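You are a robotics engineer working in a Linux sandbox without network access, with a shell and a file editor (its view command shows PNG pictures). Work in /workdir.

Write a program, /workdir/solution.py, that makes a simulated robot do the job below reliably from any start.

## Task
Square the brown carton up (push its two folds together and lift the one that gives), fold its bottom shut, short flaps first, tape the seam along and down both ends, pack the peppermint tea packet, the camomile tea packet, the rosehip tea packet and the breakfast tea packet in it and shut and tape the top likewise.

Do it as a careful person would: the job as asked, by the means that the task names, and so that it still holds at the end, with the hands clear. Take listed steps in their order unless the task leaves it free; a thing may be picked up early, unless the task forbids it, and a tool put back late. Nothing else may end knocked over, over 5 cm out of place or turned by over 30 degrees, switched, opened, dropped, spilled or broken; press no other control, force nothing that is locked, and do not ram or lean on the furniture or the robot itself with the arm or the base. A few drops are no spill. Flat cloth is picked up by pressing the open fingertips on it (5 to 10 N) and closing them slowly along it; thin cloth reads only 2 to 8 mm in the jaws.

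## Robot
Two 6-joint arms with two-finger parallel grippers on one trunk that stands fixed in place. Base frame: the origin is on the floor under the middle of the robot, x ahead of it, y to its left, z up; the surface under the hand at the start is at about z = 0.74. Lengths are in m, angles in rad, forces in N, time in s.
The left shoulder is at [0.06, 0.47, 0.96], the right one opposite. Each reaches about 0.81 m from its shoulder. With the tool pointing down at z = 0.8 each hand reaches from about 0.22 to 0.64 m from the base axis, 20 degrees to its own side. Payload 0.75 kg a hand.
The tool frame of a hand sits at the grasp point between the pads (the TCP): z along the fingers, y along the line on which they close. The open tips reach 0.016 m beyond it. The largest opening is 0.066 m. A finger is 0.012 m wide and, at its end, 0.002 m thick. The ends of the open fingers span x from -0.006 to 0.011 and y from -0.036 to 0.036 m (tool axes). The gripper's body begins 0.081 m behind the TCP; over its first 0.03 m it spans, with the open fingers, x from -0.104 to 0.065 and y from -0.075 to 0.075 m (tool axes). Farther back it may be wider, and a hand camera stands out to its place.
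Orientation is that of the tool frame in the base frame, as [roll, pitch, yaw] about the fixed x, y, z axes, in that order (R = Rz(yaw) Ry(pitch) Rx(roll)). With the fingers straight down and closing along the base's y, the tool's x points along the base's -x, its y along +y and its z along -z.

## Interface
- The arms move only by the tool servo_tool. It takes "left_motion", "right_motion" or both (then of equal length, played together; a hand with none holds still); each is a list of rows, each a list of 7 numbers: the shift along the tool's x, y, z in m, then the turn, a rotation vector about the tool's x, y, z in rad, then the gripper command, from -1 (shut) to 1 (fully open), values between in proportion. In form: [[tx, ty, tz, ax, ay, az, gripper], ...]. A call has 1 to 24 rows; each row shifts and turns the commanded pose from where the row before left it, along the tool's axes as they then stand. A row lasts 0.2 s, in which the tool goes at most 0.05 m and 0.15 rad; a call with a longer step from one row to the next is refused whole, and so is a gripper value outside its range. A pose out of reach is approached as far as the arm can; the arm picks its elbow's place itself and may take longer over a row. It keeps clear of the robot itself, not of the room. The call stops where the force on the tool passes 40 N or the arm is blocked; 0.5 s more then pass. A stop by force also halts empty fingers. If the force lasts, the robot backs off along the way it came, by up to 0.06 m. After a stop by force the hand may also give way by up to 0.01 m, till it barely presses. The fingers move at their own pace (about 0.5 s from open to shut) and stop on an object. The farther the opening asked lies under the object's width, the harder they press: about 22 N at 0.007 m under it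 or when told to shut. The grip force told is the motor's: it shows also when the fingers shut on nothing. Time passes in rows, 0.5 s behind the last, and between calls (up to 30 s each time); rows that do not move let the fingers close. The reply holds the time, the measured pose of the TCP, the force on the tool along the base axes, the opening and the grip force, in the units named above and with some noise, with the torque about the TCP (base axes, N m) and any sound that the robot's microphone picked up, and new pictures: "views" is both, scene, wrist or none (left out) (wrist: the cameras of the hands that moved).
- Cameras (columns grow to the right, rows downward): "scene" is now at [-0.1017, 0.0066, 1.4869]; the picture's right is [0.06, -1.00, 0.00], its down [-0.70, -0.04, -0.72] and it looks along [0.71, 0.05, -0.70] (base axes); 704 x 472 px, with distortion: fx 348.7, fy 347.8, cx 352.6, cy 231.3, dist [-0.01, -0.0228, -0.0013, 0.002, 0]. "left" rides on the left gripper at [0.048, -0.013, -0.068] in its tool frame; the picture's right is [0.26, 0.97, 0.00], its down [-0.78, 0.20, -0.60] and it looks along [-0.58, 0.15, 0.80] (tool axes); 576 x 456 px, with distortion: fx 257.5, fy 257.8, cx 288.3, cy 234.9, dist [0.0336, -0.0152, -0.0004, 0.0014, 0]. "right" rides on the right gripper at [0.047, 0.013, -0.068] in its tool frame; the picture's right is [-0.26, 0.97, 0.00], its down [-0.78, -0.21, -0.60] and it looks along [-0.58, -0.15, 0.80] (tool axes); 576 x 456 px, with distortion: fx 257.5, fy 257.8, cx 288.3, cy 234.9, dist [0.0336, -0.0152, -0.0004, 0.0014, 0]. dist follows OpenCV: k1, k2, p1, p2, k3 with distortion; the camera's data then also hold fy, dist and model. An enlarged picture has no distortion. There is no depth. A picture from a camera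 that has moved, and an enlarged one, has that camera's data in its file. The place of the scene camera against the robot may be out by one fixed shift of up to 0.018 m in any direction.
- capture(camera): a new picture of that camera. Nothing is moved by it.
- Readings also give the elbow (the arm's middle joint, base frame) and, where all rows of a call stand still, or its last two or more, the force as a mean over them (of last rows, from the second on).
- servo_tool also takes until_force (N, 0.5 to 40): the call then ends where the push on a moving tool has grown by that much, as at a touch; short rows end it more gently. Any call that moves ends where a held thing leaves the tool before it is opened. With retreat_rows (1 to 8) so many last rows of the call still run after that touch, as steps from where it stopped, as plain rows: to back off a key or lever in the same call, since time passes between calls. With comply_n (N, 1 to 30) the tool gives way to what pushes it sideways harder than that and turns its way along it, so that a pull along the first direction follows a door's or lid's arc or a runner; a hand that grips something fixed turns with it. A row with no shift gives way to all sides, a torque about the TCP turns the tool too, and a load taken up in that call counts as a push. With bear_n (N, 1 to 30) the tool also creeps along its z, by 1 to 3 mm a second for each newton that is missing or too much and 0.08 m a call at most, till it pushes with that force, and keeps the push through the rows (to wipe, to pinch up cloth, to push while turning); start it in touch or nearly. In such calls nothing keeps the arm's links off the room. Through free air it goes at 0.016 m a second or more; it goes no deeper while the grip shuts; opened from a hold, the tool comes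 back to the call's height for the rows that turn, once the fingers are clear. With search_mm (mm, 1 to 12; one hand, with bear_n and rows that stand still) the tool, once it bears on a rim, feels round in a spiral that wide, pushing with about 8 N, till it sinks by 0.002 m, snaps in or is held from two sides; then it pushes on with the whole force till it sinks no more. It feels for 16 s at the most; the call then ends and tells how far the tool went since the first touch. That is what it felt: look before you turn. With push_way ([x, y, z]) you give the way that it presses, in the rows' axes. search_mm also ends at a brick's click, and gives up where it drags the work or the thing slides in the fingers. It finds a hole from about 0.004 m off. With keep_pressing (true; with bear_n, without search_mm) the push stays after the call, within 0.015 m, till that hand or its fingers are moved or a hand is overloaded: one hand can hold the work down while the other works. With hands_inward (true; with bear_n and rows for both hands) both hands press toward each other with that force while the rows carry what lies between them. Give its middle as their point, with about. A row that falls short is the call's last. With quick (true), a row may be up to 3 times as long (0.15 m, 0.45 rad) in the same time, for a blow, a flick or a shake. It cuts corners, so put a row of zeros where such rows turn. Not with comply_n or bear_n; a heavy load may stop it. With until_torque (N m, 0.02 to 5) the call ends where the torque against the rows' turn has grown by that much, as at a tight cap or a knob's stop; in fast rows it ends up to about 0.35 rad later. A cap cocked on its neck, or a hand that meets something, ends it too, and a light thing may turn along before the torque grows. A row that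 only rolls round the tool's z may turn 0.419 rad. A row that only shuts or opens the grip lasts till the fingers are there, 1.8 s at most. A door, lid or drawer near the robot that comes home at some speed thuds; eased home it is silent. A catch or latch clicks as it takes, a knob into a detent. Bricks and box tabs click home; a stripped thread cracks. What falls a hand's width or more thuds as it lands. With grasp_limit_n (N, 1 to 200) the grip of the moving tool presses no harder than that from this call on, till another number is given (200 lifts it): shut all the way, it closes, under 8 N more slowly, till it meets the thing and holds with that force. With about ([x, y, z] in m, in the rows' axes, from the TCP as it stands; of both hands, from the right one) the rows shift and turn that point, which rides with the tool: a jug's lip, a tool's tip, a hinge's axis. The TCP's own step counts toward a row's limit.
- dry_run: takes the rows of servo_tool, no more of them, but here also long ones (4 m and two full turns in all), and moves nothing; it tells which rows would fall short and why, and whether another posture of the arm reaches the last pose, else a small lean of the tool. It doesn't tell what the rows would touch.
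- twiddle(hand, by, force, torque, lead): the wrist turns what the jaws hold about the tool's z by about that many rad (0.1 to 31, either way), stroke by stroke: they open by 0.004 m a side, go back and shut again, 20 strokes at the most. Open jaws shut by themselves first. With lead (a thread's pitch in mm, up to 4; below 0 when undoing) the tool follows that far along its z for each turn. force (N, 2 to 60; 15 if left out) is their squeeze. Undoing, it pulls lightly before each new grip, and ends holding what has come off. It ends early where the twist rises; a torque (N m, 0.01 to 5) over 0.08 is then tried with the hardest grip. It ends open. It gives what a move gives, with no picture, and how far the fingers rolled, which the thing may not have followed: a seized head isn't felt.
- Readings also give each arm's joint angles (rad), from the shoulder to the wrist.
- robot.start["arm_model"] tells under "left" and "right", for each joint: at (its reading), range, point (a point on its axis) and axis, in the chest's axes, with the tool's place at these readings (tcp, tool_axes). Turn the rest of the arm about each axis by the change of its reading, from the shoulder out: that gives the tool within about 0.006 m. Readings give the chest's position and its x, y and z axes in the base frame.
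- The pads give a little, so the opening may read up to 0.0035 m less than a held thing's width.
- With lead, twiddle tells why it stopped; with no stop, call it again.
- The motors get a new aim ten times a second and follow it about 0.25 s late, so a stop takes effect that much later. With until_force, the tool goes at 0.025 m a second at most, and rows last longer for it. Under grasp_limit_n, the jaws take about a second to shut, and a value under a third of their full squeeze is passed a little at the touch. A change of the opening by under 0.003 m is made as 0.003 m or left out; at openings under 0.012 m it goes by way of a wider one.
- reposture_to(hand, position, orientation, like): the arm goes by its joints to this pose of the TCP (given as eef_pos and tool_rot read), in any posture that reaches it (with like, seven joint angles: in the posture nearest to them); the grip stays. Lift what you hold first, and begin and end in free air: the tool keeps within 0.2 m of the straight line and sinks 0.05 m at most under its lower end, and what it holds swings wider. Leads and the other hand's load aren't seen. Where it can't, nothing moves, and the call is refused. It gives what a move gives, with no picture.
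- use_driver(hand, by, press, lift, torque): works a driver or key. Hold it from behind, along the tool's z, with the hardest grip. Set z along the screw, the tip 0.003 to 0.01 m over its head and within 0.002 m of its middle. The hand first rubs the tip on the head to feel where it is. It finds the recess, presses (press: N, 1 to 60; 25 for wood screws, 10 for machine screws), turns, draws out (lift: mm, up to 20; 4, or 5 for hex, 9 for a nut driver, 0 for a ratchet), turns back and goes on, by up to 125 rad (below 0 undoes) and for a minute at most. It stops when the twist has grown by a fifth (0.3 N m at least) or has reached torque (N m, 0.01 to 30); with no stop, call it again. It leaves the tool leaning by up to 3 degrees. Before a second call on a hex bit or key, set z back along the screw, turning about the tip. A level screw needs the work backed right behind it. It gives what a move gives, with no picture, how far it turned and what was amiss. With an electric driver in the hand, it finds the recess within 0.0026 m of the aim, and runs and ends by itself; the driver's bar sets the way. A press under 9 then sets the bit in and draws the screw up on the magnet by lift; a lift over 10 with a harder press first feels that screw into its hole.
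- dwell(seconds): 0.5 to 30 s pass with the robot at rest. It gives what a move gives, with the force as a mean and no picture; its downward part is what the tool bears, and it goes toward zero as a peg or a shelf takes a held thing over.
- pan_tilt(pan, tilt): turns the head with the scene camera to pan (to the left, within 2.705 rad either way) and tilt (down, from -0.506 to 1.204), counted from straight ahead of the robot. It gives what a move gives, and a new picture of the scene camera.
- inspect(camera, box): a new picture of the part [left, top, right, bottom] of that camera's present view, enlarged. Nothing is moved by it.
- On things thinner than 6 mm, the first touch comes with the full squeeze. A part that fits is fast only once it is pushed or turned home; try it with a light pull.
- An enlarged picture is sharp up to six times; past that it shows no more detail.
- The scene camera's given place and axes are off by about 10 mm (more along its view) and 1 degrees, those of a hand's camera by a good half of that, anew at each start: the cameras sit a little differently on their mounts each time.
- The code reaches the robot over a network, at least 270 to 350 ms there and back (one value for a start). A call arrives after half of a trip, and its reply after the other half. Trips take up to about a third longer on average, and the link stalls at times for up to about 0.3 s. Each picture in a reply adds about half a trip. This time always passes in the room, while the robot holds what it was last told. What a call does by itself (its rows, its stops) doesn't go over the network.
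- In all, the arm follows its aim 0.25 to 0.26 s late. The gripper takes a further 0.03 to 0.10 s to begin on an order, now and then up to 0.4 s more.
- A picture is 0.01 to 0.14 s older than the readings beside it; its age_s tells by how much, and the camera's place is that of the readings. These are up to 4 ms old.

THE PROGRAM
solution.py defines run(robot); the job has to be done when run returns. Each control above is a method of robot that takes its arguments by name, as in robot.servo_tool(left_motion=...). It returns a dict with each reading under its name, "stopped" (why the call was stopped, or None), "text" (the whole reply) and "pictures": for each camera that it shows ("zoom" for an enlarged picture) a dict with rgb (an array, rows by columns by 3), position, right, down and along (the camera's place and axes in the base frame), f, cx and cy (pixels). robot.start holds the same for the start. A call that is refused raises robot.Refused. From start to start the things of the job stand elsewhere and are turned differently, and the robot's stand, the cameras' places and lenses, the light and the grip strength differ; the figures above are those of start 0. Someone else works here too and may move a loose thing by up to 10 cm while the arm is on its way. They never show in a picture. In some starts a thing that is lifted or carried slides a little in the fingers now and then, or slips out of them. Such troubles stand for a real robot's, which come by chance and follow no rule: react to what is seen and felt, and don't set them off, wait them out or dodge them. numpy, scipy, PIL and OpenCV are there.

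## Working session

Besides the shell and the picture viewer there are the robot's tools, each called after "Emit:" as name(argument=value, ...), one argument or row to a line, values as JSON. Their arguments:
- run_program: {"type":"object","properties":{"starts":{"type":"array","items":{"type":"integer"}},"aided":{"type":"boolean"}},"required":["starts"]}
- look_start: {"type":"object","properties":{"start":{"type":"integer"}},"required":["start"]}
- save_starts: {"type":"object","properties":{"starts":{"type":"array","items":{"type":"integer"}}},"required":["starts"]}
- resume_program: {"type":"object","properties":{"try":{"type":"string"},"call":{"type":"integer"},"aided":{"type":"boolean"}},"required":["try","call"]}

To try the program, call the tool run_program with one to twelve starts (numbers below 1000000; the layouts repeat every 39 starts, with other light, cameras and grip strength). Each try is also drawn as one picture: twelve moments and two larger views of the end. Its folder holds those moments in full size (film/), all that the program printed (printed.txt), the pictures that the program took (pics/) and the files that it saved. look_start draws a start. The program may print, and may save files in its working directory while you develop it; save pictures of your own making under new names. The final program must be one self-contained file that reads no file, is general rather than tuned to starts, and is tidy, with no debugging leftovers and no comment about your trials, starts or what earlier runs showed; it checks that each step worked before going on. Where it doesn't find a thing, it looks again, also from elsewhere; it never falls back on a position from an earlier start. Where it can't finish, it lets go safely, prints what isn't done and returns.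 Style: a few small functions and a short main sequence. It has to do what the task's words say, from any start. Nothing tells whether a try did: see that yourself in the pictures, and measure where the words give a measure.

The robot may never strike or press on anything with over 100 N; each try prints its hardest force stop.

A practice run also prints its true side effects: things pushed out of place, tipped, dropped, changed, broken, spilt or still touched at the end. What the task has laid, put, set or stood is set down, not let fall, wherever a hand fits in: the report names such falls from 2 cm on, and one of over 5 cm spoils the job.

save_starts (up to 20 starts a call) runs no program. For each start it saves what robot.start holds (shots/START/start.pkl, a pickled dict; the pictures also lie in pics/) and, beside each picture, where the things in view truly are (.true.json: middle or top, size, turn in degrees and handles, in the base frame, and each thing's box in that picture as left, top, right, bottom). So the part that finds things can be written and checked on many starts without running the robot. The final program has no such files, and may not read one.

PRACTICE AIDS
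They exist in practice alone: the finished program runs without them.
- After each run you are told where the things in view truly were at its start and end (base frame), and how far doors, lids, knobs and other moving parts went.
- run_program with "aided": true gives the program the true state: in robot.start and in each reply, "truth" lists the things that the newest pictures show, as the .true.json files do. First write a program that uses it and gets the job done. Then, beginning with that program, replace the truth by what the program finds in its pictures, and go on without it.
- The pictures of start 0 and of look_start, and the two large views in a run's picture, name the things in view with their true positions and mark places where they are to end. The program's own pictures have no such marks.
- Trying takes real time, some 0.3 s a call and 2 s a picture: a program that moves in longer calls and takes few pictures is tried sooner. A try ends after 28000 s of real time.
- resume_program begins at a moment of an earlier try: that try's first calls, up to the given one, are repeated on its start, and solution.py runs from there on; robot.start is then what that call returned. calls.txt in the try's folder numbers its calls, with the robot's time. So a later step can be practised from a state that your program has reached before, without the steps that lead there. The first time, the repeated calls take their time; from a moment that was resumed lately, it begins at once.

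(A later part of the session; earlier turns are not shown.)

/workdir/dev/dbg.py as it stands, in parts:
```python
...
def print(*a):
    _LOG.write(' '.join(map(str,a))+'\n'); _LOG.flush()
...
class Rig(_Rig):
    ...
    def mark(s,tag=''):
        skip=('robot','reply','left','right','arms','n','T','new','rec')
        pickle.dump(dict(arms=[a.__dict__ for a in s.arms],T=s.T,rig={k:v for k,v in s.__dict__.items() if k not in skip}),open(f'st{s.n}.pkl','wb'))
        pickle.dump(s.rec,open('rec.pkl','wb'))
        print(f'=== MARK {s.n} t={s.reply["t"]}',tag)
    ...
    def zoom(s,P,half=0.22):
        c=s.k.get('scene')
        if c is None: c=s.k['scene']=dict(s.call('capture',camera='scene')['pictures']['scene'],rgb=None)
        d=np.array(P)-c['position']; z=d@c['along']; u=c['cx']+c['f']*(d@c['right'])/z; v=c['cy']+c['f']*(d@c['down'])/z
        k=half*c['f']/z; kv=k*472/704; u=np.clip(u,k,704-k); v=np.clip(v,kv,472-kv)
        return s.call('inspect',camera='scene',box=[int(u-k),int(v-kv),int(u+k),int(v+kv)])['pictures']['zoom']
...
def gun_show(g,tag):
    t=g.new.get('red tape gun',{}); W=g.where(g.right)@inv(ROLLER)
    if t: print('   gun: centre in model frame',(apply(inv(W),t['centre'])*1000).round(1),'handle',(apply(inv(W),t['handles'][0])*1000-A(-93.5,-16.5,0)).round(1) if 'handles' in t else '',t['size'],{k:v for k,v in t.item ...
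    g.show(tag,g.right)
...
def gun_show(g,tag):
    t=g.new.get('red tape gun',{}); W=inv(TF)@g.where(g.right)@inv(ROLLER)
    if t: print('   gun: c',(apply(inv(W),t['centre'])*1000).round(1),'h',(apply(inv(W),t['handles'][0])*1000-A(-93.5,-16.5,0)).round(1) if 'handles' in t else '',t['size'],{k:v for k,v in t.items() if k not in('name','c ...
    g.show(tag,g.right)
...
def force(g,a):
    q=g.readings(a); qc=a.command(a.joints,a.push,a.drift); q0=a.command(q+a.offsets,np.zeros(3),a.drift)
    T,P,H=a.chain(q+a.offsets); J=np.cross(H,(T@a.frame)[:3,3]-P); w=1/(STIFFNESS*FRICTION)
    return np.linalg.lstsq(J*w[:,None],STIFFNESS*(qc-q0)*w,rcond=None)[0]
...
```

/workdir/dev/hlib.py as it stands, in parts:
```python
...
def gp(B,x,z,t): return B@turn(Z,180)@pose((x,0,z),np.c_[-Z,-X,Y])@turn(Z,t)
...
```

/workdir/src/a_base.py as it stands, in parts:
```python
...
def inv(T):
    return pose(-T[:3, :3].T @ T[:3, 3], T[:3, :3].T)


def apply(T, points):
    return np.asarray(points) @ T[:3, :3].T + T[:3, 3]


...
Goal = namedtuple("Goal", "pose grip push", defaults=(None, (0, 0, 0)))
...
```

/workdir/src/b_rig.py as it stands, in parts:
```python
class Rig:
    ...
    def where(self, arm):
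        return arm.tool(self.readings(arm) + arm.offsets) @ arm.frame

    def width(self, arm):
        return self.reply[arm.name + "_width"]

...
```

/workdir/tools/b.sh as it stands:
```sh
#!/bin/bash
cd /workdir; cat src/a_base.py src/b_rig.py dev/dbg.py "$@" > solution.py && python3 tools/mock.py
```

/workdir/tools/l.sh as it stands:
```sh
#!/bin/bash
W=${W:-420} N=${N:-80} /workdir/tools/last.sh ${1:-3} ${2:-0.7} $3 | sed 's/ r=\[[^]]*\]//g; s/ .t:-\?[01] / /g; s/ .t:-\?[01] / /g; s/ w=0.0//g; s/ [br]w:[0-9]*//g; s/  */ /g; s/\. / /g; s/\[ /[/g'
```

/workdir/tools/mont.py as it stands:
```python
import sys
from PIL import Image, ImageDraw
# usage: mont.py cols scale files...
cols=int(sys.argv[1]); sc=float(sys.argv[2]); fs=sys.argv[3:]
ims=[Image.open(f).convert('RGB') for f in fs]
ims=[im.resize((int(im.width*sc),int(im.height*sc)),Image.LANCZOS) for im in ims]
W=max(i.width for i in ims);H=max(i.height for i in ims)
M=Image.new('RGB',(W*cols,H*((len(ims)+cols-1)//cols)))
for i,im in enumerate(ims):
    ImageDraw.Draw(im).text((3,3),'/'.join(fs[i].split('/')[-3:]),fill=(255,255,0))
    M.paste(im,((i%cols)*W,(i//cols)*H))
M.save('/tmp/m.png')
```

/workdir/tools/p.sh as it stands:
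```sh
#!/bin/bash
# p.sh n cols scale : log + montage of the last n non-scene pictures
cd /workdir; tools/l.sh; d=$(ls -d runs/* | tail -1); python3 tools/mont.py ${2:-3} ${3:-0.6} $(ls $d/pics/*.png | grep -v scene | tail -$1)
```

View /tmp/m.png

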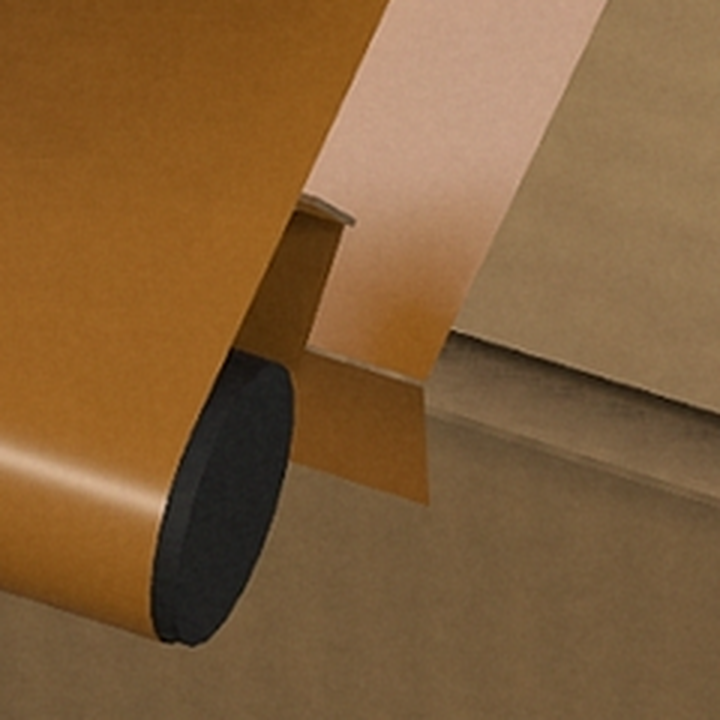

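```bash
cd /workdir && cat > dev/h5.py <<'EOF'
@guarded
def run(robot):
    g=Rig(robot,('040_start28',116)); L,R=g.arms; B=g.k['B']; d=-B[:3,0]; N=apply(B,(-0.11,0,-0.0))
    def go(x,z,t,f=0*Z,speed=0.03):
        g.go(R,Goal(gp(B,x,z,t),push=f),speed=speed,rate=0.4); print(g.n,(x,z,t),(apply(inv(B),g.where(R)[:3,3])*1000).round(),force(g,R).round(1),g.width(R))
    def look(): g.go(R,gp(B,0.15,0.04,20),gp(B,0.08,0.06,0),speed=0.1); g.zoom(N,0.12)
    g.go(R,gp(B,0.14,0.04,50),gp(B,0.14,-0.04,60),speed=0.1)
    go(.1253,-.04,60,-4*d); go(.1253,-.025,60,-4*d); go(.1253,-.01,60,-4*d); go(.14,-.01,55); look()
    g.go(R,gp(B,0.14,0.04,50),gp(B,0.14,-0.005,50),speed=0.1)
    go(.1253,-.005,52,-4*d); go(.1253,-.05,52,-4*d-2*Z); go(.14,-.05,52); look()
    g.go(R,gp(B,-0.15,0.05,-8),gp(B,-0.145,-0.05,-8),speed=0.1)
    go(-.1253,-.05,-8,5*d); go(-.1253,-.03,-8,5*d); go(-.1253,-.01,-8,5*d); go(-.145,-.01,-8); go(-.145,-.05,-25)
    go(-.1253,-.05,-25,5*d); go(-.1253,-.03,-25,5*d); go(-.1253,-.01,-25,5*d); go(-.145,-.01,-25)
    g.go(R,gp(B,-0.15,0.05,-8),speed=0.1); g.mark()
EOF
tools/b.sh dev/hlib.py dev/h5.py; python3 tools/mont.py 2 1.0 runs/004_start5/pics/00[67]_zoom.png
```

```text
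line [406, 425] move {'arms': 37}
line [406, 426, 424] move {'arms': 37}
line [406, 427] move {'arms': 37}
line [406, 428, 424] move {'arms': 37}
429, in run
    g.go(R,gp(B,-0.15,0.05,-8),gp(B,-0.145,-0.05,-8),speed=0.1)
  File "/workdir/solution.py", line 210, in go
    return self.move({arm: goals}, **options)
  File "/workdir/tools/mock.py", line 35, in mv
    cur.clear(); r=_mv(s,paths,**k); report(s,'move'); return r
  File "/workdir/solution.py", line 332, in move
    r=_Rig.move(s,paths,**k)
  File "/workdir/solution.py", line 215, in move
    states = {arm: joint_path(arm, goals) for arm, goals in samples.items()}
  File "/workdir/tools/mock.py", line 20, in joint_path
    r=_jp(a,goals); cur[a]=[(q,g.grip) for (q,_),g in zip(r,goals)]; return r
  File "/workdir/solution.py", line 271, in joint_path
    new = arm.nearest(goal.pose, q)
  File "/workdir/solution.py", line 143, in nearest
    raise Trouble(f"the {self.name} arm does not reach {T[:3, 3].round(3)}")
Trouble: the right arm does not reach [ 0.503 -0.11   0.965]
```

View /tmp/m.png

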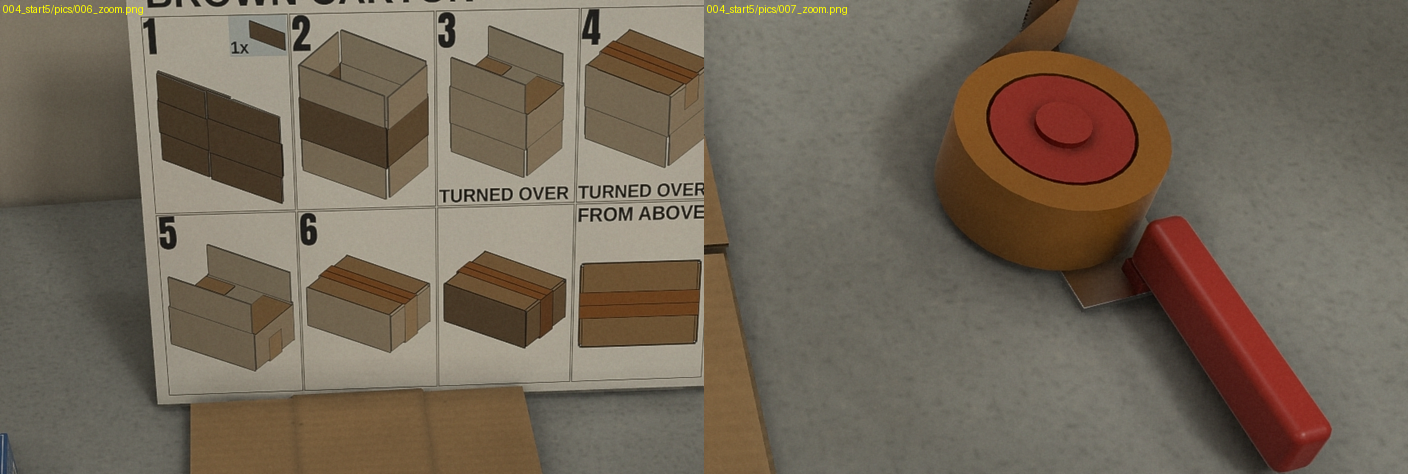

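```bash
cd /workdir && sed -i 's/gp(B,-0.15,0.05,-8)/gp(B,-0.14,0.03,0)/g; s/-25/-18/g' dev/h5.py && tools/b.sh dev/hlib.py dev/h5.py | tail -2
```

```text
Trouble: the right arm does not reach [ 0.506 -0.111  0.904]
```

```bash
cd /workdir && sed -i 's/go(-.1253,-.01,-18,5\*d); go(-.145,-.01,-18)/go(-.145,-.03,-8)/' dev/h5.py && tools/b.sh dev/hlib.py dev/h5.py | tail -2
```

```text
line [406, 432] move {'r_leaflet': -15}
mock ok
```

Emit:
resume_program(
  try="040_start28",
  call=116,
  aided=true,
)

```text
start 28: the program ran to its end; ended at 307 s after 23 calls; force stops 0; side effects: tea carton front bottom is still touched; tape gun is still touched; picture: runs/041_start28/film.png
truly, at the start (base frame, m): brown carton middle [0.438, -0.094, 0.742], turned -89.0 degrees; peppermint tea packet middle [0.347, 0.184, 0.759], turned -4.0 degrees; brown carton inside top [0.396, -0.094, 0.818], turned -89.0 degrees; camomile tea packet middle [0.47, 0.312, 0.759], turned -43.0 degrees; rosehip tea packet middle [0.492, 0.157, 0.759], turned 72.0 degrees; breakfast tea packet middle [0.655, 0.24, 0.759], turned -165.0 degrees; brown carton left bottom flap middle [0.355, -0.06, 0.748], turned to 0.0 degrees (shut 90.0, open 0.0); brown carton front bottom flap middle [0.352, -0.095, 0.742], turned to 0.0 degrees (shut 90.0, open 0.0); brown carton left wall middle [0.438, -0.058, 0.748], turned to 2.0 degrees (shut 90.0, open 0.0); brown carton back bottom flap middle [0.355, -0.245, 0.751], turned to 0.0 degrees (shut 90.0, open 0.0); brown carton back wall middle [0.442, -0.243, 0.751], turned to 178.0 degrees (shut 90.0, open 0.0); brown carton left top flap middle [0.52, -0.057, 0.748], turned to 0.0 degrees (shut 90.0, open 0.0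); brown carton front top flap middle [0.525, -0.092, 0.742], turned to 0.0 degrees (shut 90.0, open 0.0); brown carton back top flap middle [0.528, -0.242, 0.751], turned to 0.0 degrees (shut 90.0, open 0.0)
truly, at the end (base frame, m): brown carton middle [0.417, 0.012, 0.864], turned 152.0 degrees; peppermint tea packet middle [0.347, 0.184, 0.759], turned -4.0 degrees; brown carton inside top [0.381, -0.056, 0.906], turned 152.0 degrees; camomile tea packet middle [0.47, 0.312, 0.759], turned -43.0 degrees; rosehip tea packet middle [0.5, 0.158, 0.759], turned 79.0 degrees; breakfast tea packet middle [0.655, 0.24, 0.759], turned -165.0 degrees; brown carton front bottom flap middle [0.399, -0.022, 0.912], turned to 90.2 degrees (shut 90.0, open 0.0); brown carton right bottom flap middle [0.316, -0.022, 0.908], turned to 89.9 degrees (shut 90.0, open 0.0); red tape gun middle [0.546, -0.141, 1.07], turned -62.0 degrees; brown carton back bottom flap middle [0.364, -0.091, 0.912], turned to 89.8 degrees (shut 90.0, open 0.0); brown carton right wall middle [0.282, -0.005, 0.864], turned to 90.1 degrees (shut 90.0, open 0.0); brown carton back wall middle [0.346, -0.125, 0.864], turned to 89.9 degrees (shut 90.0, open 0.0); brown carton front top flap middle [0.417, 0.011, 0.778], turned to 0.5 degrees (shut 90.0, open 0.0); brown carton right top flap middle [0.282, -0.005, 0.781], turned to -0.0 degrees (shut 90.0, open 0.0); brown carton back top flap middle [0.346, -0.124, 0.778], turned to 1.2 degrees (shut 90.0, open 0.0); leaflet middle [0.767, -0.124, 0.873], turned -93.0 degrees
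truly, parts that move: brown carton left bottom flap turns from 90 (shut) to 0 (open) degrees: 0 at the start, 0 to 0 on the way, 0 at the end; brown carton front bottom flap turns from 90 (shut) to 0 (open) degrees: 0 at the start, 0 to 90.3 on the way, 90.2 at the end; brown carton left wall turns from 90 (shut) to 0 (open) degrees: 2 at the start, 2 to 2 on the way, 2 at the end; brown carton back bottom flap turns from 90 (shut) to 0 (open) degrees: 0 at the start, 0 to 90.3 on the way, 89.8 at the end; brown carton back wall turns from 90 (shut) to 0 (open) degrees: 178 at the start, 89.8 to 178 on the way, 89.9 at the end; brown carton left top flap turns from 90 (shut) to 0 (open) degrees: 0 at the start, 0 to 0 on the way, 0 at the end; brown carton front top flap turns from 90 (shut) to 0 (open) degrees: 0 at the start, 0 to 0.5 on the way, 0.5 at the end; brown carton back top flap turns from 90 (shut) to 0 (open) degrees: 0 at the start, 0 to 1.4 on the way, 1.2 at the end
```

```bash
cd /workdir && tools/p.sh 2 2 0.7
```

```text
03:31:39
118 (0.1253, -0.04, 60) [-117 -1 -39.] [3 -0.3 -1.6] 0.0226
119 (0.1253, -0.025, 60) [-116 1 -22.] [2.5 -1.3 -2.2] 0.0229
120 (0.1253, -0.01, 60) [-114 0 -5.] [2.5 -0.6 -2.4] 0.0229
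121 (0.14, -0.01, 55) [-130 1 -9.] [-1.7 0.3 -1.2] 0.0229
125 (0.1253, -0.005, 52) [-112 1 1.] [1.9 -0.7 -1.5] 0.0229
126 (0.1253, -0.05, 52) [-113 -2 -45.] [2.4 0.5 -2.6] 0.0229
127 (0.14, -0.05, 52) [-137 1 -45.] [0.8 1 -2.7] 0.0229
131 (-0.1253, -0.05, -8) [114 4 -52.] [-2.5 2.2 -1.4] 0.0229
132 (-0.1253, -0.03, -8) [110 4 -31.] [-2 2.2 -1.8] 0.0229
133 (-0.1253, -0.01, -8) [111 4 -9.] [-2.9 1.4 -1.4] 0.0229
134 (-0.145, -0.01, -8) [141 3 -6.] [-0.3 -0.7 -2.2] 0.0218
135 (-0.145, -0.05, -18) [143 3 -45.] [0.7 0.2 -0.3] 0.0218
136 (-0.1253, -0.05, -18) [113 1 -54.] [-3.1 1.9 -1.5] 0.0229
137 (-0.1253, -0.03, -18) [111 5 -29.] [-3.4 1.6 -3.4] 0.0233
138 (-0.145, -0.03, -8) [143 2 -34.] [0.7 0.1 -0.5] 0.0218
=== MARK 139 t=306.7 
```

View /tmp/m.png

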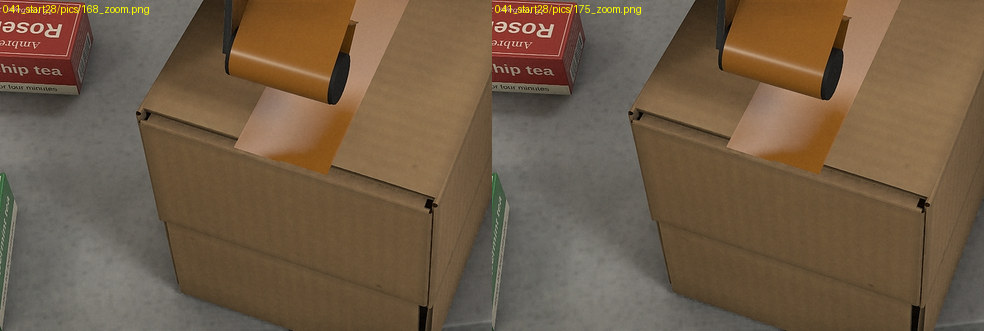

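```bash
cd /workdir && cat > dev/h5.py <<'EOF'
@guarded
def run(robot):
    g=Rig(robot,('040_start28',116)); L,R=g.arms; B=g.k['B']; d=-B[:3,0]; N=apply(B,(-0.11,0,-0.0))
    def go(x,z,t,f=0*Z,speed=0.03):
        g.go(R,Goal(gp(B,x,z,t),push=f),speed=speed,rate=0.4); gun_show(g,f'{x,z,t} {(apply(inv(B),g.where(R)[:3,3])*1000).round()} {force(g,R).round(1)}')
    def look(): g.go(R,gp(B,0.15,0.04,20),gp(B,0.08,0.06,0),speed=0.1); g.zoom(N,0.12)
    g.go(L,Goal(L.goal,push=-16*Z))
    g.go(R,gp(B,-0.14,0.03,0),gp(B,-0.145,-0.05,-8),speed=0.1)
    for f in (8,12):
        go(-.1253,-.05,-12,f*d); go(-.1253,-.02,-12,f*d)
    go(-.145,-.02,-8); g.go(R,gp(B,-0.14,0.03,0),gp(B,0.14,0.04,50),gp(B,0.14,-0.005,65),speed=0.1)
    for f in (9,13):
        go(.1253,-.005,65,-f*d); go(.1253,-.045,65,-f*d-2*Z); go(.14,-.045,65); look(); g.go(R,gp(B,0.14,0.04,50),gp(B,0.14,-0.005,65),speed=0.1)
    g.mark()
EOF
tools/b.sh dev/hlib.py dev/h5.py | tail -2
```

```text
line [406, 431] move {'arms': 37, 'r_mast': 0}
mock ok
```

```bash
cd /workdir && sed -i 's/,65/,62/g' dev/h5.py && tools/b.sh dev/hlib.py dev/h5.py | tail -2
```

```text
line [406, 431] move {'arms': 37, 'r_mast': 9}
mock ok
```

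Emit:
resume_program(
  try="040_start28",
  call=116,
  aided=true,
)

```text
start 28: the program ran to its end; ended at 308 s after 21 calls; force stops 0; side effects: tea carton front bottom is still touched; tape gun is still touched; picture: runs/042_start28/film.png
truly, at the start (base frame, m): brown carton middle [0.438, -0.094, 0.742], turned -89.0 degrees; peppermint tea packet middle [0.347, 0.184, 0.759], turned -4.0 degrees; brown carton inside top [0.396, -0.094, 0.818], turned -89.0 degrees; camomile tea packet middle [0.47, 0.312, 0.759], turned -43.0 degrees; rosehip tea packet middle [0.492, 0.157, 0.759], turned 72.0 degrees; breakfast tea packet middle [0.655, 0.24, 0.759], turned -165.0 degrees; brown carton left bottom flap middle [0.355, -0.06, 0.748], turned to 0.0 degrees (shut 90.0, open 0.0); brown carton front bottom flap middle [0.352, -0.095, 0.742], turned to 0.0 degrees (shut 90.0, open 0.0); brown carton left wall middle [0.438, -0.058, 0.748], turned to 2.0 degrees (shut 90.0, open 0.0); brown carton back bottom flap middle [0.355, -0.245, 0.751], turned to 0.0 degrees (shut 90.0, open 0.0); brown carton back wall middle [0.442, -0.243, 0.751], turned to 178.0 degrees (shut 90.0, open 0.0); brown carton left top flap middle [0.52, -0.057, 0.748], turned to 0.0 degrees (shut 90.0, open 0.0); brown carton front top flap middle [0.525, -0.092, 0.742], turned to 0.0 degrees (shut 90.0, open 0.0); brown carton back top flap middle [0.528, -0.242, 0.751], turned to 0.0 degrees (shut 90.0, open 0.0)
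truly, at the end (base frame, m): brown carton middle [0.419, 0.014, 0.864], turned 154.0 degrees; peppermint tea packet middle [0.347, 0.184, 0.759], turned -4.0 degrees; brown carton inside top [0.386, -0.055, 0.906], turned 154.0 degrees; camomile tea packet middle [0.47, 0.312, 0.759], turned -43.0 degrees; rosehip tea packet middle [0.5, 0.158, 0.759], turned 79.0 degrees; breakfast tea packet middle [0.655, 0.24, 0.759], turned -165.0 degrees; brown carton front bottom flap middle [0.403, -0.02, 0.912], turned to 90.3 degrees (shut 90.0, open 0.0); brown carton right bottom flap middle [0.32, -0.023, 0.908], turned to 90.0 degrees (shut 90.0, open 0.0); red tape gun middle [0.169, 0.044, 1.008], turned -31.0 degrees; brown carton back bottom flap middle [0.37, -0.09, 0.912], turned to 89.7 degrees (shut 90.0, open 0.0); brown carton right wall middle [0.285, -0.007, 0.864], turned to 90.2 degrees (shut 90.0, open 0.0); brown carton back wall middle [0.353, -0.125, 0.864], turned to 89.8 degrees (shut 90.0, open 0.0); brown carton front top flap middle [0.419, 0.013, 0.778], turned to 1.2 degrees (shut 90.0, open 0.0); brown carton right top flap middle [0.285, -0.007, 0.781], turned to -0.0 degrees (shut 90.0, open 0.0); brown carton back top flap middle [0.353, -0.125, 0.778], turned to -0.1 degrees (shut 90.0, open 0.0); leaflet middle [0.767, -0.124, 0.873], turned -93.0 degrees
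truly, parts that move: brown carton left bottom flap turns from 90 (shut) to 0 (open) degrees: 0 at the start, 0 to 0 on the way, 0 at the end; brown carton front bottom flap turns from 90 (shut) to 0 (open) degrees: 0 at the start, 0 to 90.3 on the way, 90.3 at the end; brown carton left wall turns from 90 (shut) to 0 (open) degrees: 2 at the start, 2 to 2 on the way, 2 at the end; brown carton back bottom flap turns from 90 (shut) to 0 (open) degrees: 0 at the start, 0 to 90.1 on the way, 89.7 at the end; brown carton back wall turns from 90 (shut) to 0 (open) degrees: 178 at the start, 89.8 to 178 on the way, 89.8 at the end; brown carton left top flap turns from 90 (shut) to 0 (open) degrees: 0 at the start, 0 to 0 on the way, 0 at the end; brown carton front top flap turns from 90 (shut) to 0 (open) degrees: 0 at the start, 0 to 1.2 on the way, 1.2 at the end; brown carton back top flap turns from 90 (shut) to 0 (open) degrees: 0 at the start, -0.1 to 1.3 on the way, -0.1 at the end
```

```bash
cd /workdir && tools/p.sh 2 2 0.7 | sed 's/\[0.307, 0.125, 0.058\] {}.*//; s/ bb:.* rb:[0-9]*//; s/| r.* w=/w=/'
```

```text
03:35:29
 gun: c [3.3 4.1 -0 ] h [6.6 -9.7 0.4] 
[119] (-0.1253, -0.05, -12) [104 2 -44.] [-3.8 4.7 -5 ] box [0.417, 0.012, 0.864] 152.0 90 w=24.1
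 [120] >> ['heard: rip']
 gun: c [4.1 4.6 0.6] h [7.7 -10.1 0.4] 
[120] (-0.1253, -0.02, -12) [103 6 -12.] [-5.6 2.8 -5.5] box [0.417, 0.012, 0.864] 152.0 90 w=24.1
 [121] >> ['heard: rip']
 gun: c [2 9.2 -0.8] h [7.3 -10.1 -1.1] 
[121] (-0.1253, -0.05, -12) [94 5 -41.] [-7.1 6.2 -8.8] box [0.416, 0.012, 0.864] 152.0 90 w=25.9
 gun: c [2.9 10.3 0.6] h [8.9 -11.1 -1.7] 
[122] (-0.1253, -0.02, -12) [89 6 -8.] [-6.3 6.3 -9.4] box [0.416, 0.012, 0.864] 152.0 90 w=26.6
 gun: c [8.9 -1.8 5.3] h [9.3 -5.5 2.7] 
[123] (-0.145, -0.02, -8) [141 4 -19.] [1.1 -0.1 0.3] box [0.416, 0.012, 0.864] 152.0 90 w=21.8
 [124] >> ['heard: snap']
 gun: c [8 -17.5 13.8] h [7.8 -2.2 -1.6] 
[126] (0.1253, -0.005, 62) [-109 -1 3.] [6 -2.4 -2.4] box [0.416, 0.012, 0.864] 152.0 90 w=24.8
 gun: c [7.7 -18 15.8] h [7.6 -0 -2.1] 
[127] (0.1253, -0.045, 62) [-107 -4 -36.] [5.6 -2 -3.2] box [0.416, 0.012, 0.864] 152.0 90 w=25.2
 gun: c [9.4 -16.6 14.4] h [9.6 -1.2 -3.2] 
[128] (0.14, -0.045, 62) [-137 2 -38.] [0.1 -0.6 -2.3] box [0.416, 0.012, 0.864] 152.0 90 w=24.8
 [132] >> ['heard: rip']
 gun: c [8.3 -24.2 21.1] h [9.3 -0.6 -1.8] 
[132] (0.1253, -0.005, 62) [-95 -3 8.] [7 -2.6 -2.4] box [0.419, 0.014, 0.864] 154.0 90 w=27.8
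 gun: c [8.2 -24.3 20.3] h [10 -0.1 -1.9] 
[133] (0.1253, -0.045, 62) [-93 -7 -29.] [7 -2 -3.7] box [0.419, 0.014, 0.864] 154.0 90 w=27.8
 [134] >> ['heard: snap']
 gun: c [12.5 -16.8 13.8] h [11.6 -3.2 -0.2] 
[134] (0.14, -0.045, 62) [-136 -1 -37.] [0.3 0.1 -2.4] box [0.419, 0.014, 0.864] 154.0 90 w=24.1
=== MARK 137 t=308.3 
```

View /tmp/m.png

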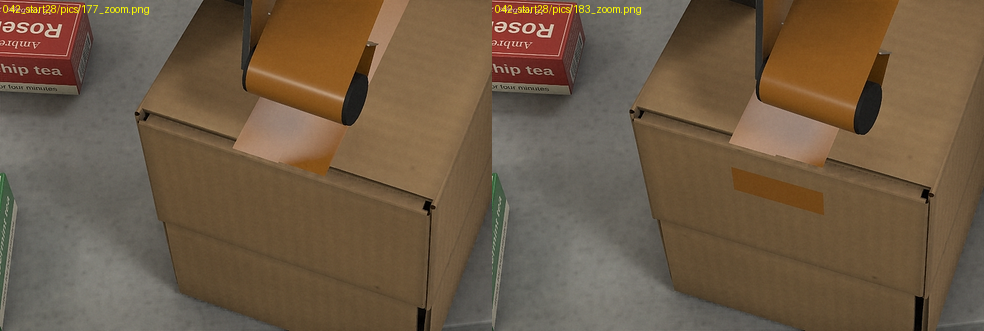

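```bash
cd /workdir
cat > dev/h5.py <<'EOF'
@guarded
def run(robot):
    g=Rig(robot,('039_start28',105)); L,R=g.arms; B=g.k['B']; d=-B[:3,0]; N=apply(B,(-0.04,0,-0.0))
    def go(x,z,t,f=0*Z,speed=0.03):
        g.go(R,Goal(gp(B,x,z,t),push=f),speed=speed,rate=0.4,rest=3); print(g.n,(x,z,t),(apply(inv(B),g.where(R)[:3,3])*1000).round(),force(g,R).round(1),g.reply['right_contact_force'],g.reply['right_moment'],g.width(R),g.reply['right_gripper_force'])
    go(-0.03,0.03,0)
    for x in (0.02,0.07):
        go(x,0.03,0); go(x,0.02,0)
        for f in (0,1,2,3,4,5): go(x,0.012,0,-f*Z,0.01)
        go(x,0.03,0)
    g.go(R,gp(B,-0.04,0.05,10)); g.zoom(N,0.12)
EOF
tools/b.sh dev/hlib.py dev/h5.py | tail -2
```

```text
KeyError: 'right_gripper_force'
```

Emit:
resume_program(
  try="039_start28",
  call=105,
)

```text
start 28: the program ran to its end; ended at 270 s after 21 calls; force stops 0; side effects: tea carton front bottom is still touched; tape gun is still touched; picture: runs/043_start28/film.png
truly, at the start (base frame, m): brown carton middle [0.438, -0.094, 0.742], turned -89.0 degrees; peppermint tea packet middle [0.347, 0.184, 0.759], turned -4.0 degrees; brown carton inside top [0.396, -0.094, 0.818], turned -89.0 degrees; camomile tea packet middle [0.47, 0.312, 0.759], turned -43.0 degrees; rosehip tea packet middle [0.492, 0.157, 0.759], turned 72.0 degrees; breakfast tea packet middle [0.655, 0.24, 0.759], turned -165.0 degrees; brown carton left bottom flap middle [0.355, -0.06, 0.748], turned to 0.0 degrees (shut 90.0, open 0.0); brown carton front bottom flap middle [0.352, -0.095, 0.742], turned to 0.0 degrees (shut 90.0, open 0.0); brown carton left wall middle [0.438, -0.058, 0.748], turned to 2.0 degrees (shut 90.0, open 0.0); brown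 carton back bottom flap middle [0.355, -0.245, 0.751], turned to 0.0 degrees (shut 90.0, open 0.0); brown carton back wall middle [0.442, -0.243, 0.751], turned to 178.0 degrees (shut 90.0, open 0.0); brown carton left top flap middle [0.52, -0.057, 0.748], turned to 0.0 degrees (shut 90.0, open 0.0); brown carton front top flap middle [0.525, -0.092, 0.742], turned to 0.0 degrees (shut 90.0, open 0.0); brown carton back top flap middle [0.528, -0.242, 0.751], turned to 0.0 degrees (shut 90.0, open 0.0)
truly, at the end (base frame, m): brown carton middle [0.416, 0.012, 0.864], turned 152.0 degrees; peppermint tea packet middle [0.347, 0.184, 0.759], turned -4.0 degrees; brown carton inside top [0.38, -0.056, 0.906], turned 152.0 degrees; camomile tea packet middle [0.47, 0.312, 0.759], turned -43.0 degrees; rosehip tea packet middle [0.5, 0.158, 0.759], turned 79.0 degrees; breakfast tea packet middle [0.655, 0.24, 0.759], turned -165.0 degrees; brown carton front bottom flap middle [0.398, -0.022, 0.912], turned to 90.2 degrees (shut 90.0, open 0.0); brown carton right bottom flap middle [0.315, -0.022, 0.908], turned to 89.9 degrees (shut 90.0, open 0.0); red tape gun middle [0.439, -0.085, 1.111], turned -30.0 degrees; brown carton back bottom flap middle [0.363, -0.091, 0.912], turned to 90.2 degrees (shut 90.0, open 0.0); brown carton right wall middle [0.281, -0.004, 0.864], turned to 90.1 degrees (shut 90.0, open 0.0); brown carton back wall middle [0.345, -0.125, 0.864], turned to 89.9 degrees (shut 90.0, open 0.0); brown carton right top flap middle [0.281, -0.004, 0.782], turned to -0.0 degrees (shut 90.0, open 0.0); brown carton back top flap middle [0.345, -0.124, 0.778], turned to 1.5 degrees (shut 90.0, open 0.0); brown carton left top flap middle [0.479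, -0.109, 0.782], turned to 0.0 degrees (shut 90.0, open 0.0); leaflet middle [0.767, -0.124, 0.873], turned -93.0 degrees
truly, parts that move: brown carton left bottom flap turns from 90 (shut) to 0 (open) degrees: 0 at the start, 0 to 90 on the way, 89.9 at the end; brown carton front bottom flap turns from 90 (shut) to 0 (open) degrees: 0 at the start, 0 to 90.2 on the way, 90.2 at the end; brown carton left wall turns from 90 (shut) to 0 (open) degrees: 2 at the start, 2 to 90.2 on the way, 90.1 at the end; brown carton back bottom flap turns from 90 (shut) to 0 (open) degrees: 0 at the start, 0 to 90.3 on the way, 90.2 at the end; brown carton back wall turns from 90 (shut) to 0 (open) degrees: 178 at the start, 89.8 to 178 on the way, 89.9 at the end; brown carton left top flap turns from 90 (shut) to 0 (open) degrees: 0 at the start, 0 to 0 on the way, 0 at the end; brown carton front top flap turns from 90 (shut) to 0 (open) degrees: 0 at the start, 0 to 0 on the way, 0 at the end; brown carton back top flap turns from 90 (shut) to 0 (open) degrees: 0 at the start, 0 to 2.1 on the way, 1.5 at the end
```

```bash
cd /workdir && tools/p.sh 1 1 0.8
```

```text
03:40:53
106 (-0.03, 0.03, 0) [31 1 30.] [-1.1 -1.1 1.4] [-8.1, -6.2, -9.3] [0.13, 0.03, -0.08] 0.0218 23.1
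107 (0.02, 0.03, 0) [-20 2 26.] [-1 -1.9 4.5] [7.2, 6.1, 0.0] [-0.02, 0.18, 0.11] 0.0218 22.9
108 (0.02, 0.02, 0) [-22 1 15.] [-0.7 -2.1 3.9] [6.8, 7.1, -0.4] [-0.03, 0.17, -0.01] 0.0218 23.3
109 (0.02, 0.012, 0) [-22 4 14.] [-0.4 -1.3 0.5] [5.9, 6.5, 1.6] [-0.13, 0.23, 0.01] 0.0218 22.8
110 (0.02, 0.012, 0) [-23 4 14.] [-1.1 -2.4 0.1] [5.3, 6.6, 2.3] [-0.05, 0.2, -0.03] 0.0218 22.7
 [111] >> ['heard: snap, rip']
111 (0.02, 0.012, 0) [-24 2 14.] [-0.4 -1.6 -1.6] [4.2, 4.9, 0.5] [0.13, 0.09, -0.07] 0.0218 23.5
112 (0.02, 0.012, 0) [-22 2 14.] [-0.7 -1.7 -1.7] [3.7, 3.3, 0.8] [0.26, 0.29, -0.06] 0.0218 23.1
113 (0.02, 0.012, 0) [-22 2 14.] [-0.6 -1.4 -2.6] [2.3, 2.7, 0.6] [0.22, 0.15, -0.08] 0.0218 23.5
114 (0.02, 0.012, 0) [-23 0 13.] [-0.2 -0.9 -3 ] [-0.8, 0.4, 1.4] [0.28, 0.22, -0.06] 0.0218 22.9
115 (0.02, 0.03, 0) [-20 1 28.] [-1.7 -2.8 4.5] [-5.9, -5.3, -8.2] [0.09, -0.02, 0.03] 0.0218 22.6
116 (0.07, 0.03, 0) [-70 1 25.] [-1 -2 3.3] [5.1, 5.2, -1.8] [0.14, 0.09, 0.09] 0.0218 23.4
117 (0.07, 0.02, 0) [-70 2 16.] [-0.8 -1.8 3.3] [5.1, 6.1, -1.2] [-0.04, 0.18, -0.05] 0.0218 23.3
118 (0.07, 0.012, 0) [-70 5 15.] [-0.9 -1.3 0.3] [4.8, 6.4, 2.2] [-0.09, 0.29, -0.02] 0.0218 23.1
 [119] >> ['heard: rip']
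119 (0.07, 0.012, 0) [-70 5 15.] [-1.1 -2 -0.5] [5.2, 7.1, 3.5] [-0.06, 0.19, -0.06] 0.0218 23.2
120 (0.07, 0.012, 0) [-70 5 14.] [-1.3 -2.5 -0.9] [4.4, 6.6, 2.6] [0.07, 0.25, -0.06] 0.0218 22.7
121 (0.07, 0.012, 0) [-70 5 14.] [-1.3 -2.5 -1.9] [4.9, 5.7, 2.8] [0.28, 0.27, -0.06] 0.0218 22.9
122 (0.07, 0.012, 0) [-71 2 15.] [-0.6 -1.2 -2.9] [1.3, 1.3, 1.2] [0.21, 0.17, -0.03] 0.0218 22.5
123 (0.07, 0.012, 0) [-72 1 14.] [-0.4 -1 -3.5] [2.9, 2.7, 3.5] [0.03, 0.31, -0.02] 0.0218 23.4
124 (0.07, 0.03, 0) [-71 -1 30.] [0.6 0.9 0.6] [-2.5, -4.7, -6.6] [-0.06, 0.15, 0.01] 0.0218 22.8
 [125] >> ['heard: snap']
```

View /tmp/m.png

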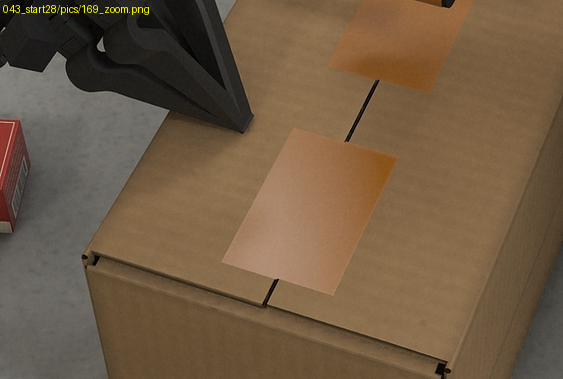

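```bash
cd /workdir
cat dev/h2.py; echo ------; sed -n '/^def run/,$p' runs/032*/solution.py | tail -32; echo ------; cat dev/h3.py; echo -----; cat dev/f3.py
```

```text
def hinge(B,yaw,along=0):
    """frame on a hinge: x inward, z up"""
    return B@turn(Z,yaw+180)@(shift(-.1115,along,0) if yaw%180==0 else shift(-.076,along,.004))
def on_edge(H,t,lam,skew,s,up=0,o=0.016):
    return H@shift(z=up)@turn(Y,t)@shift(z=0.076)@turn(Y,65-lam-t)@turn(Z,skew)@pointing((0,0,0),lean(X,65),s*Z)@shift(0,s*(0.002+0.466*o),o)
def on_face(H,t,r,axes,up=0): return pose(apply(H@turn(Y,t),(-0.003,0,r))+Z*up,axes[:3,:3])
def edge_force(H,t,M): return (H@turn(Y,t))[:3,:3]@A(M/0.076*min(1,t/10),0,-min(7,M/0.076/np.tan(np.radians(max(t,1)))))
def edge_fold(H,ts,skew,s,M,drop=0.27):
    return [Goal(on_edge(H,0,70,skew,s,0.04)),Goal(on_edge(H,0,70,skew,s,0.01))]+[Goal(on_edge(H,t,70-drop*t,skew,s),push=edge_force(H,t,M)) for t in ts]
def run(robot):
    g=Rig(robot,('018_start28',44)); L,R=g.arms; S=(0.375,-0.14,-48)
    E=shift(S[0],S[1],-0.058)@turn(Z,S[2])@shift(-0.40,0.08)@R.goal
    g.go(R,shift(z=0.04)@E,rate=0.5); g.go(R,E,speed=0.05); R.load=(0,A(0,0,0))
    g.go(R,Goal(E,0),rest=2); g.go(R,shift(z=0.12)@E); g.go(R,Goal(shift(0,-0.15,0.13)@E,SHUT),views='both'); g.show('away',R); L.grip=SHUT; g.go(L,L.goal)
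    for a,yaw in ((R,0),(L,180)):
        B=box_true(g,0.908,S); H=hinge(B,yaw)
        P,q=choose(a,[edge_fold(H,(0,15,35,55,78),k,s,0.2,0.1)+[Goal(on_edge(H,t,62,k,s,up)) for t,up in ((60,0),(40,0.003),(25,0.04))] for s in (1,-1) for k in (0,)])
        g.swing(a,P[0].pose,q); g.go(a,*P[1:7],speed=0.05); g.show('fold',a); expect(g,B,(78,0,0,0) if a is R else (43,78,0,0)); g.zoom(B[:3,3])
        g.go(a,*P[7:],speed=0.05,views='scene'); g.show('out',a)
    g.mark(); B=box_true(g,0.908,S); HR,HL,H1=hinge(B,0,-0.05),hinge(B,180,-0.01),hinge(B,90,0.058)
    ts=((30,0.055),(40,0.004),(55,0),(75,0),(89,0)); F=lambda t:(0,0,-max(0,t-43)/50*3.7)
    PR,q=choose(R,[[Goal(pose(B[:3,1]*0.019)@on_face(HR,t,0.054,B@pointing(Z,lean(-X,10),s*Y),up),0.15,F(t)) for t,up in ts] for s in (1,-1)][:1]); g.swing(R,PR[0].pose,q)
    PL,q=choose(L,[[Goal(on_face(HL,t,0.05,B@pointing(Z,lean(X,42),s*Z),up),SHUT,F(t)) for t,up in ts] for s in (-1,)]); g.swing(L,PL[0].pose,q)
    g.move({R:PR[:1],L:PL[:1]},rest=2); g.move({R:PR[1:],L:PL[1:]},speed=0.05); g.show('held',L,R); expect(g,B,(89,89,0,0)); g.zoom(B[:3,3]); g.mark()
    T=pose(B[:3,1]*0.007)@R.goal; g.go(R,Goal(T,SHUT,R.push),rest=3); g.show('pinch',L,R)
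    for t in (15,30,45): g.go(R,Goal(H1@turn(Y,t+3)@inv(H1)@T,SHUT,(0,0,-7)),rate=0.3); g.show('tilt',R); expect(g,B,(89,89,t,0))
    g.zoom(B[:3,3]); g.mark()
    H1=hinge(B,90,-0.06); ax=pointing(Z,lean(-B[:3,1]+0.6*B[:3,0],50),L.goal[:3,1])
    g.go(L,L.goal@shift(z=-0.08),speed=0.08); g.show('left off',L)
    g.go(L,on_face(H1,-10,0.09,ax),on_face(H1,30,0.055,ax)); g.go(L,Goal(on_face(H1,45,0.055,ax),push=(0,0,-6)),speed=0.04); g.show('left on',L); expect(g,B,(89,85,45,0))
    g.go(R,Goal(R.goal,-0.6),rest=2); g.go(R,R.goal@shift(z=-0.11),speed=0.08); g.show('right off',R); g.zoom(B[:3,3])
    g.go(L,*[Goal(on_face(H1,t,0.055,ax),push=(0,0,-f)) for t,f in ((60,6.3),(75,5.6),(90,9))],speed=0.05,views='scene'); g.show('left down',L); expect(g,B,(90,90,90,0)); g.mark()
    B=box_true(g,0.908,S); H2=hinge(B,270,-0.05)
    P,q=choose(R,[edge_fold(H2,(0,15,35,55,75,89),0,s,0.3,0.1) for s in (1,-1)]); g.go(R,Goal(R.goal,SHUT)); g.swing(R,P[0].pose,q); g.go(R,*P[1:],speed=0.05); g.show('second',R); expect(g,B,(90,90,90,90)); g.zoom(B[:3,3]); g.mark()
------
def run(robot):
    g=Rig(robot,('030_start28',58)); L,R=g.arms; S=(0.38,-0.045,-25)
    g.go(L,shift(0,0.12,0.03)@L.goal); transfer(g,(0.375,-0.14,-52),S); g.mark()
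    B=box_true(g,0.908,S); HR,HL,H1=hinge(B,0,0.035),hinge(B,180,0),hinge(B,90,-0.045)
    ts=((20,0.03),(35,0.002),(55,0),(75,0),(90,0),(98,0)); F=lambda t,f:(0,0,-np.clip((t-39)/40,0,1)*f)
    ax=B@pointing(Z,-Z,X)
    PR,q=choose(R,[[Goal(on_face(HR,t,0.068,ax,up)@shift(y=-0.034),OPEN,F(t,2.9)) for t,up in ts]]); g.swing(R,PR[0].pose,q)
    PL,q=choose(L,[[Goal(on_face(HL,min(t,94),0.045,B@pointing(Z,lean(X,50),s*Z),up),SHUT,F(t,4.4)) for t,up in ts] for s in (1,-1)]); g.swing(L,PL[0].pose,q)
    g.move({R:PR[:1],L:PL[:1]},rest=2); g.move({R:PR[1:],L:PL[1:]},speed=0.05); g.show('held',L,R); expect(g,B,(98,94,0,0)); g.zoom(B[:3,3]); g.mark()
    g.go(L,shift(z=0.015)@L.goal,speed=0.03); g.show('left up',L,R); g.go(L,L.goal@shift(z=-0.12),speed=0.08); g.show('left off',R); g.zoom(B[:3,3]); sane(g)
    lf=lambda t: A(min(2,t/5) if t<20 else 0,0,-min(12,3.95/np.sin(np.radians(max(t,1)))))
    long_fold=lambda H,ts,s:[Goal(on_edge(H,0,70,0,s,up)) for up in (0.04,0.01)]+[Goal(on_edge(H,t,70-0.08*t,0,s),push=H[:3,:3]@lf(t)) for t in ts]
    P1,q=choose(L,[long_fold(H1,(0,10,20,33,45,60,75,89),s) for s in (1,-1)])
    g.swing(L,P1[0].pose,q); g.go(L,*P1[1:6],speed=0.04); g.show('tilt',L,R); expect(g,B,(98,86,33,0)); g.zoom(B[:3,3]); sane(g)
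    g.go(R,shift(z=0.11)@R.goal,speed=0.08); g.go(L,P1[6],speed=0.04); g.show('right off',L); sane(g); g.mark()
    H2=hinge(B,270,-0.05)
    P,q=choose(R,[long_fold(H2,(0,10,20,35,55,80),s)+[Goal(on_edge(H2,t,63,0,s,up)) for t,up in ((60,0),(42,0.003),(28,0.03))] for s in (1,-1)])
    g.go(R,Goal(pose(-B[:3,1]*0.06+Z*0.02)@R.goal,SHUT)); g.swing(R,P[0].pose,q); g.go(R,*P[1:8],speed=0.05); g.show('second',R); g.go(R,*P[8:],speed=0.05); g.show('out',R); sane(g)
    ax=pointing(Z,lean(B[:3,1],45),R.goal[:3,1])
    g.go(R,*[Goal(on_face(H2,t,0.05,ax,up),push=(0,0,-f)) for t,up,f in ((20,0.03,0),(40,0.003,0),(55,0,2.5),(75,0,5),(90,0,8))],speed=0.05); g.show('face',R)
    g.go(L,*P1[7:],Goal(P1[-1].pose,push=(0,0,-11)),speed=0.05); g.show('first',L); expect(g,B,(90,90,90,90)); g.zoom(B[:3,3])
    g.go(R,R.goal@shift(z=-0.1),speed=0.08,views='scene'); g.show('right off',L); g.zoom(B[:3,3]); g.mark()
------
@guarded
def run(robot):
    g=Rig(robot,('032_start28',71)); L,R=g.arms; S=(0.38,-0.045,-25)
    B=box_true(g,0.908,S); H1=hinge(B,90,-0.045); T=B@pointing([0,-0.035,-0.010],-Z,X)
    g.go(R,Goal(T,push=-3*B[:3,0]-3*Z),Goal(T,push=-4*Z),speed=0.03); g.show('slid',L,R)
    g.go(L,shift(z=0.015)@L.goal,speed=0.03); g.show('left up',L,R); g.go(L,L.goal@shift(z=-0.12),speed=0.08); g.show('left off',R); g.zoom(B[:3,3]); sane(g); g.mark()
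    lf=lambda t: A(min(2,t/5) if t<20 else 0,0,-min(12,3.95/np.sin(np.radians(max(t,1)))))
    long_fold=lambda H,ts,s:[Goal(on_edge(H,0,70,0,s,up)) for up in (0.04,0.01)]+[Goal(on_edge(H,t,70-0.08*t,0,s),push=H[:3,:3]@lf(t)) for t in ts]
    P1,q=choose(L,[long_fold(H1,(0,10,20,33,45,60,75,89),s) for s in (1,-1)])
    g.swing(L,P1[0].pose,q); g.go(L,*P1[1:6],speed=0.04); g.show('tilt',L,R); expect(g,B,(98,86,33,0)); g.zoom(B[:3,3]); sane(g)
    g.go(R,shift(z=0.11)@R.goal,speed=0.08); g.go(L,P1[6],speed=0.04); g.show('right off',L); sane(g); g.mark()
    H2=hinge(B,270,-0.05)
    P,q=choose(R,[long_fold(H2,(0,10,20,35,55,80),s)+[Goal(on_edge(H2,t,63,0,s,up)) for t,up in ((60,0),(42,0.003),(28,0.03))] for s in (1,-1)])
    g.go(R,Goal(pose(-B[:3,1]*0.06+Z*0.02)@R.goal,SHUT)); g.swing(R,P[0].pose,q); g.go(R,*P[1:8],speed=0.05); g.show('second',R); g.go(R,*P[8:],speed=0.05); g.show('out',R); sane(g)
    ax=pointing(Z,lean(B[:3,1],45),R.goal[:3,1])
    g.go(R,*[Goal(on_face(H2,t,0.05,ax,up),push=(0,0,-f)) for t,up,f in ((20,0.03,0),(40,0.003,0),(55,0,2.5),(75,0,5),(90,0,8))],speed=0.05); g.show('face',R)
    g.go(L,*P1[7:],Goal(P1[-1].pose,push=(0,0,-11)),speed=0.05); g.show('first',L); expect(g,B,(90,90,90,90)); g.zoom(B[:3,3])
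    g.go(R,R.goal@shift(z=-0.1),speed=0.08,views='scene'); g.show('right off',L); g.zoom(B[:3,3]); g.mark()
-----
def run(robot):
    g=Rig(robot,('014_start28',31)); L,R=g.arms
    g.k['scene']=dict(g.call('pan_tilt',pan=-0.12,tilt=0.85)['pictures']['scene'],rgb=None)
    B=TF@pose([0.463,-0.119,0.894])@turn(Z,-88); u,v=B[:3,0],B[:3,1]
    P=apply(B,[0,-0.039,0]); C=A(0.40,-0.08,TABLE+0.163); ch=[]
    for s in (1,-1):
        T=pointing(P,v,s*Z); E=pointing(C-Y*0.076,-Z,-s*Y)
        ch.append([pose(-v*0.1+Z*0.05)@T,pose(-v*0.1)@T,T,shift(z=0.085)@T,pointing(P+Z*0.085+v*0.02,-Z,s*v),shift(z=0.06)@E,E])
    path,q=best_path(R,ch); print(q)
    g.swing(R,path[0],q); g.go(R,Goal(path[1],0.2)); g.go(R,path[2],speed=0.08); g.settle(R); g.show('in',R)
    g.go(R,Goal(path[2],SHUT),rest=3); g.show('shut',R); g.zoom(P); R.load=(0.9,A(0,0,0.04))
    g.go(R,path[3],speed=0.08); g.show('up',R); g.zoom(P)
    g.go(R,path[4],rate=0.5); g.show('turned',R); g.zoom(P); parts(g)
    g.go(R,path[5],rate=0.5); g.show('yawed',R); g.zoom(P); parts(g); g.mark()
    g.go(R,path[6],speed=0.05); g.show('down',R); parts(g); R.load=(0,A(0,0,0))
    g.go(R,Goal(path[6],0),rest=2); g.go(R,shift(z=0.12)@path[6],views='wrist'); g.show('away',R); g.zoom(P); parts(g); g.mark()
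```

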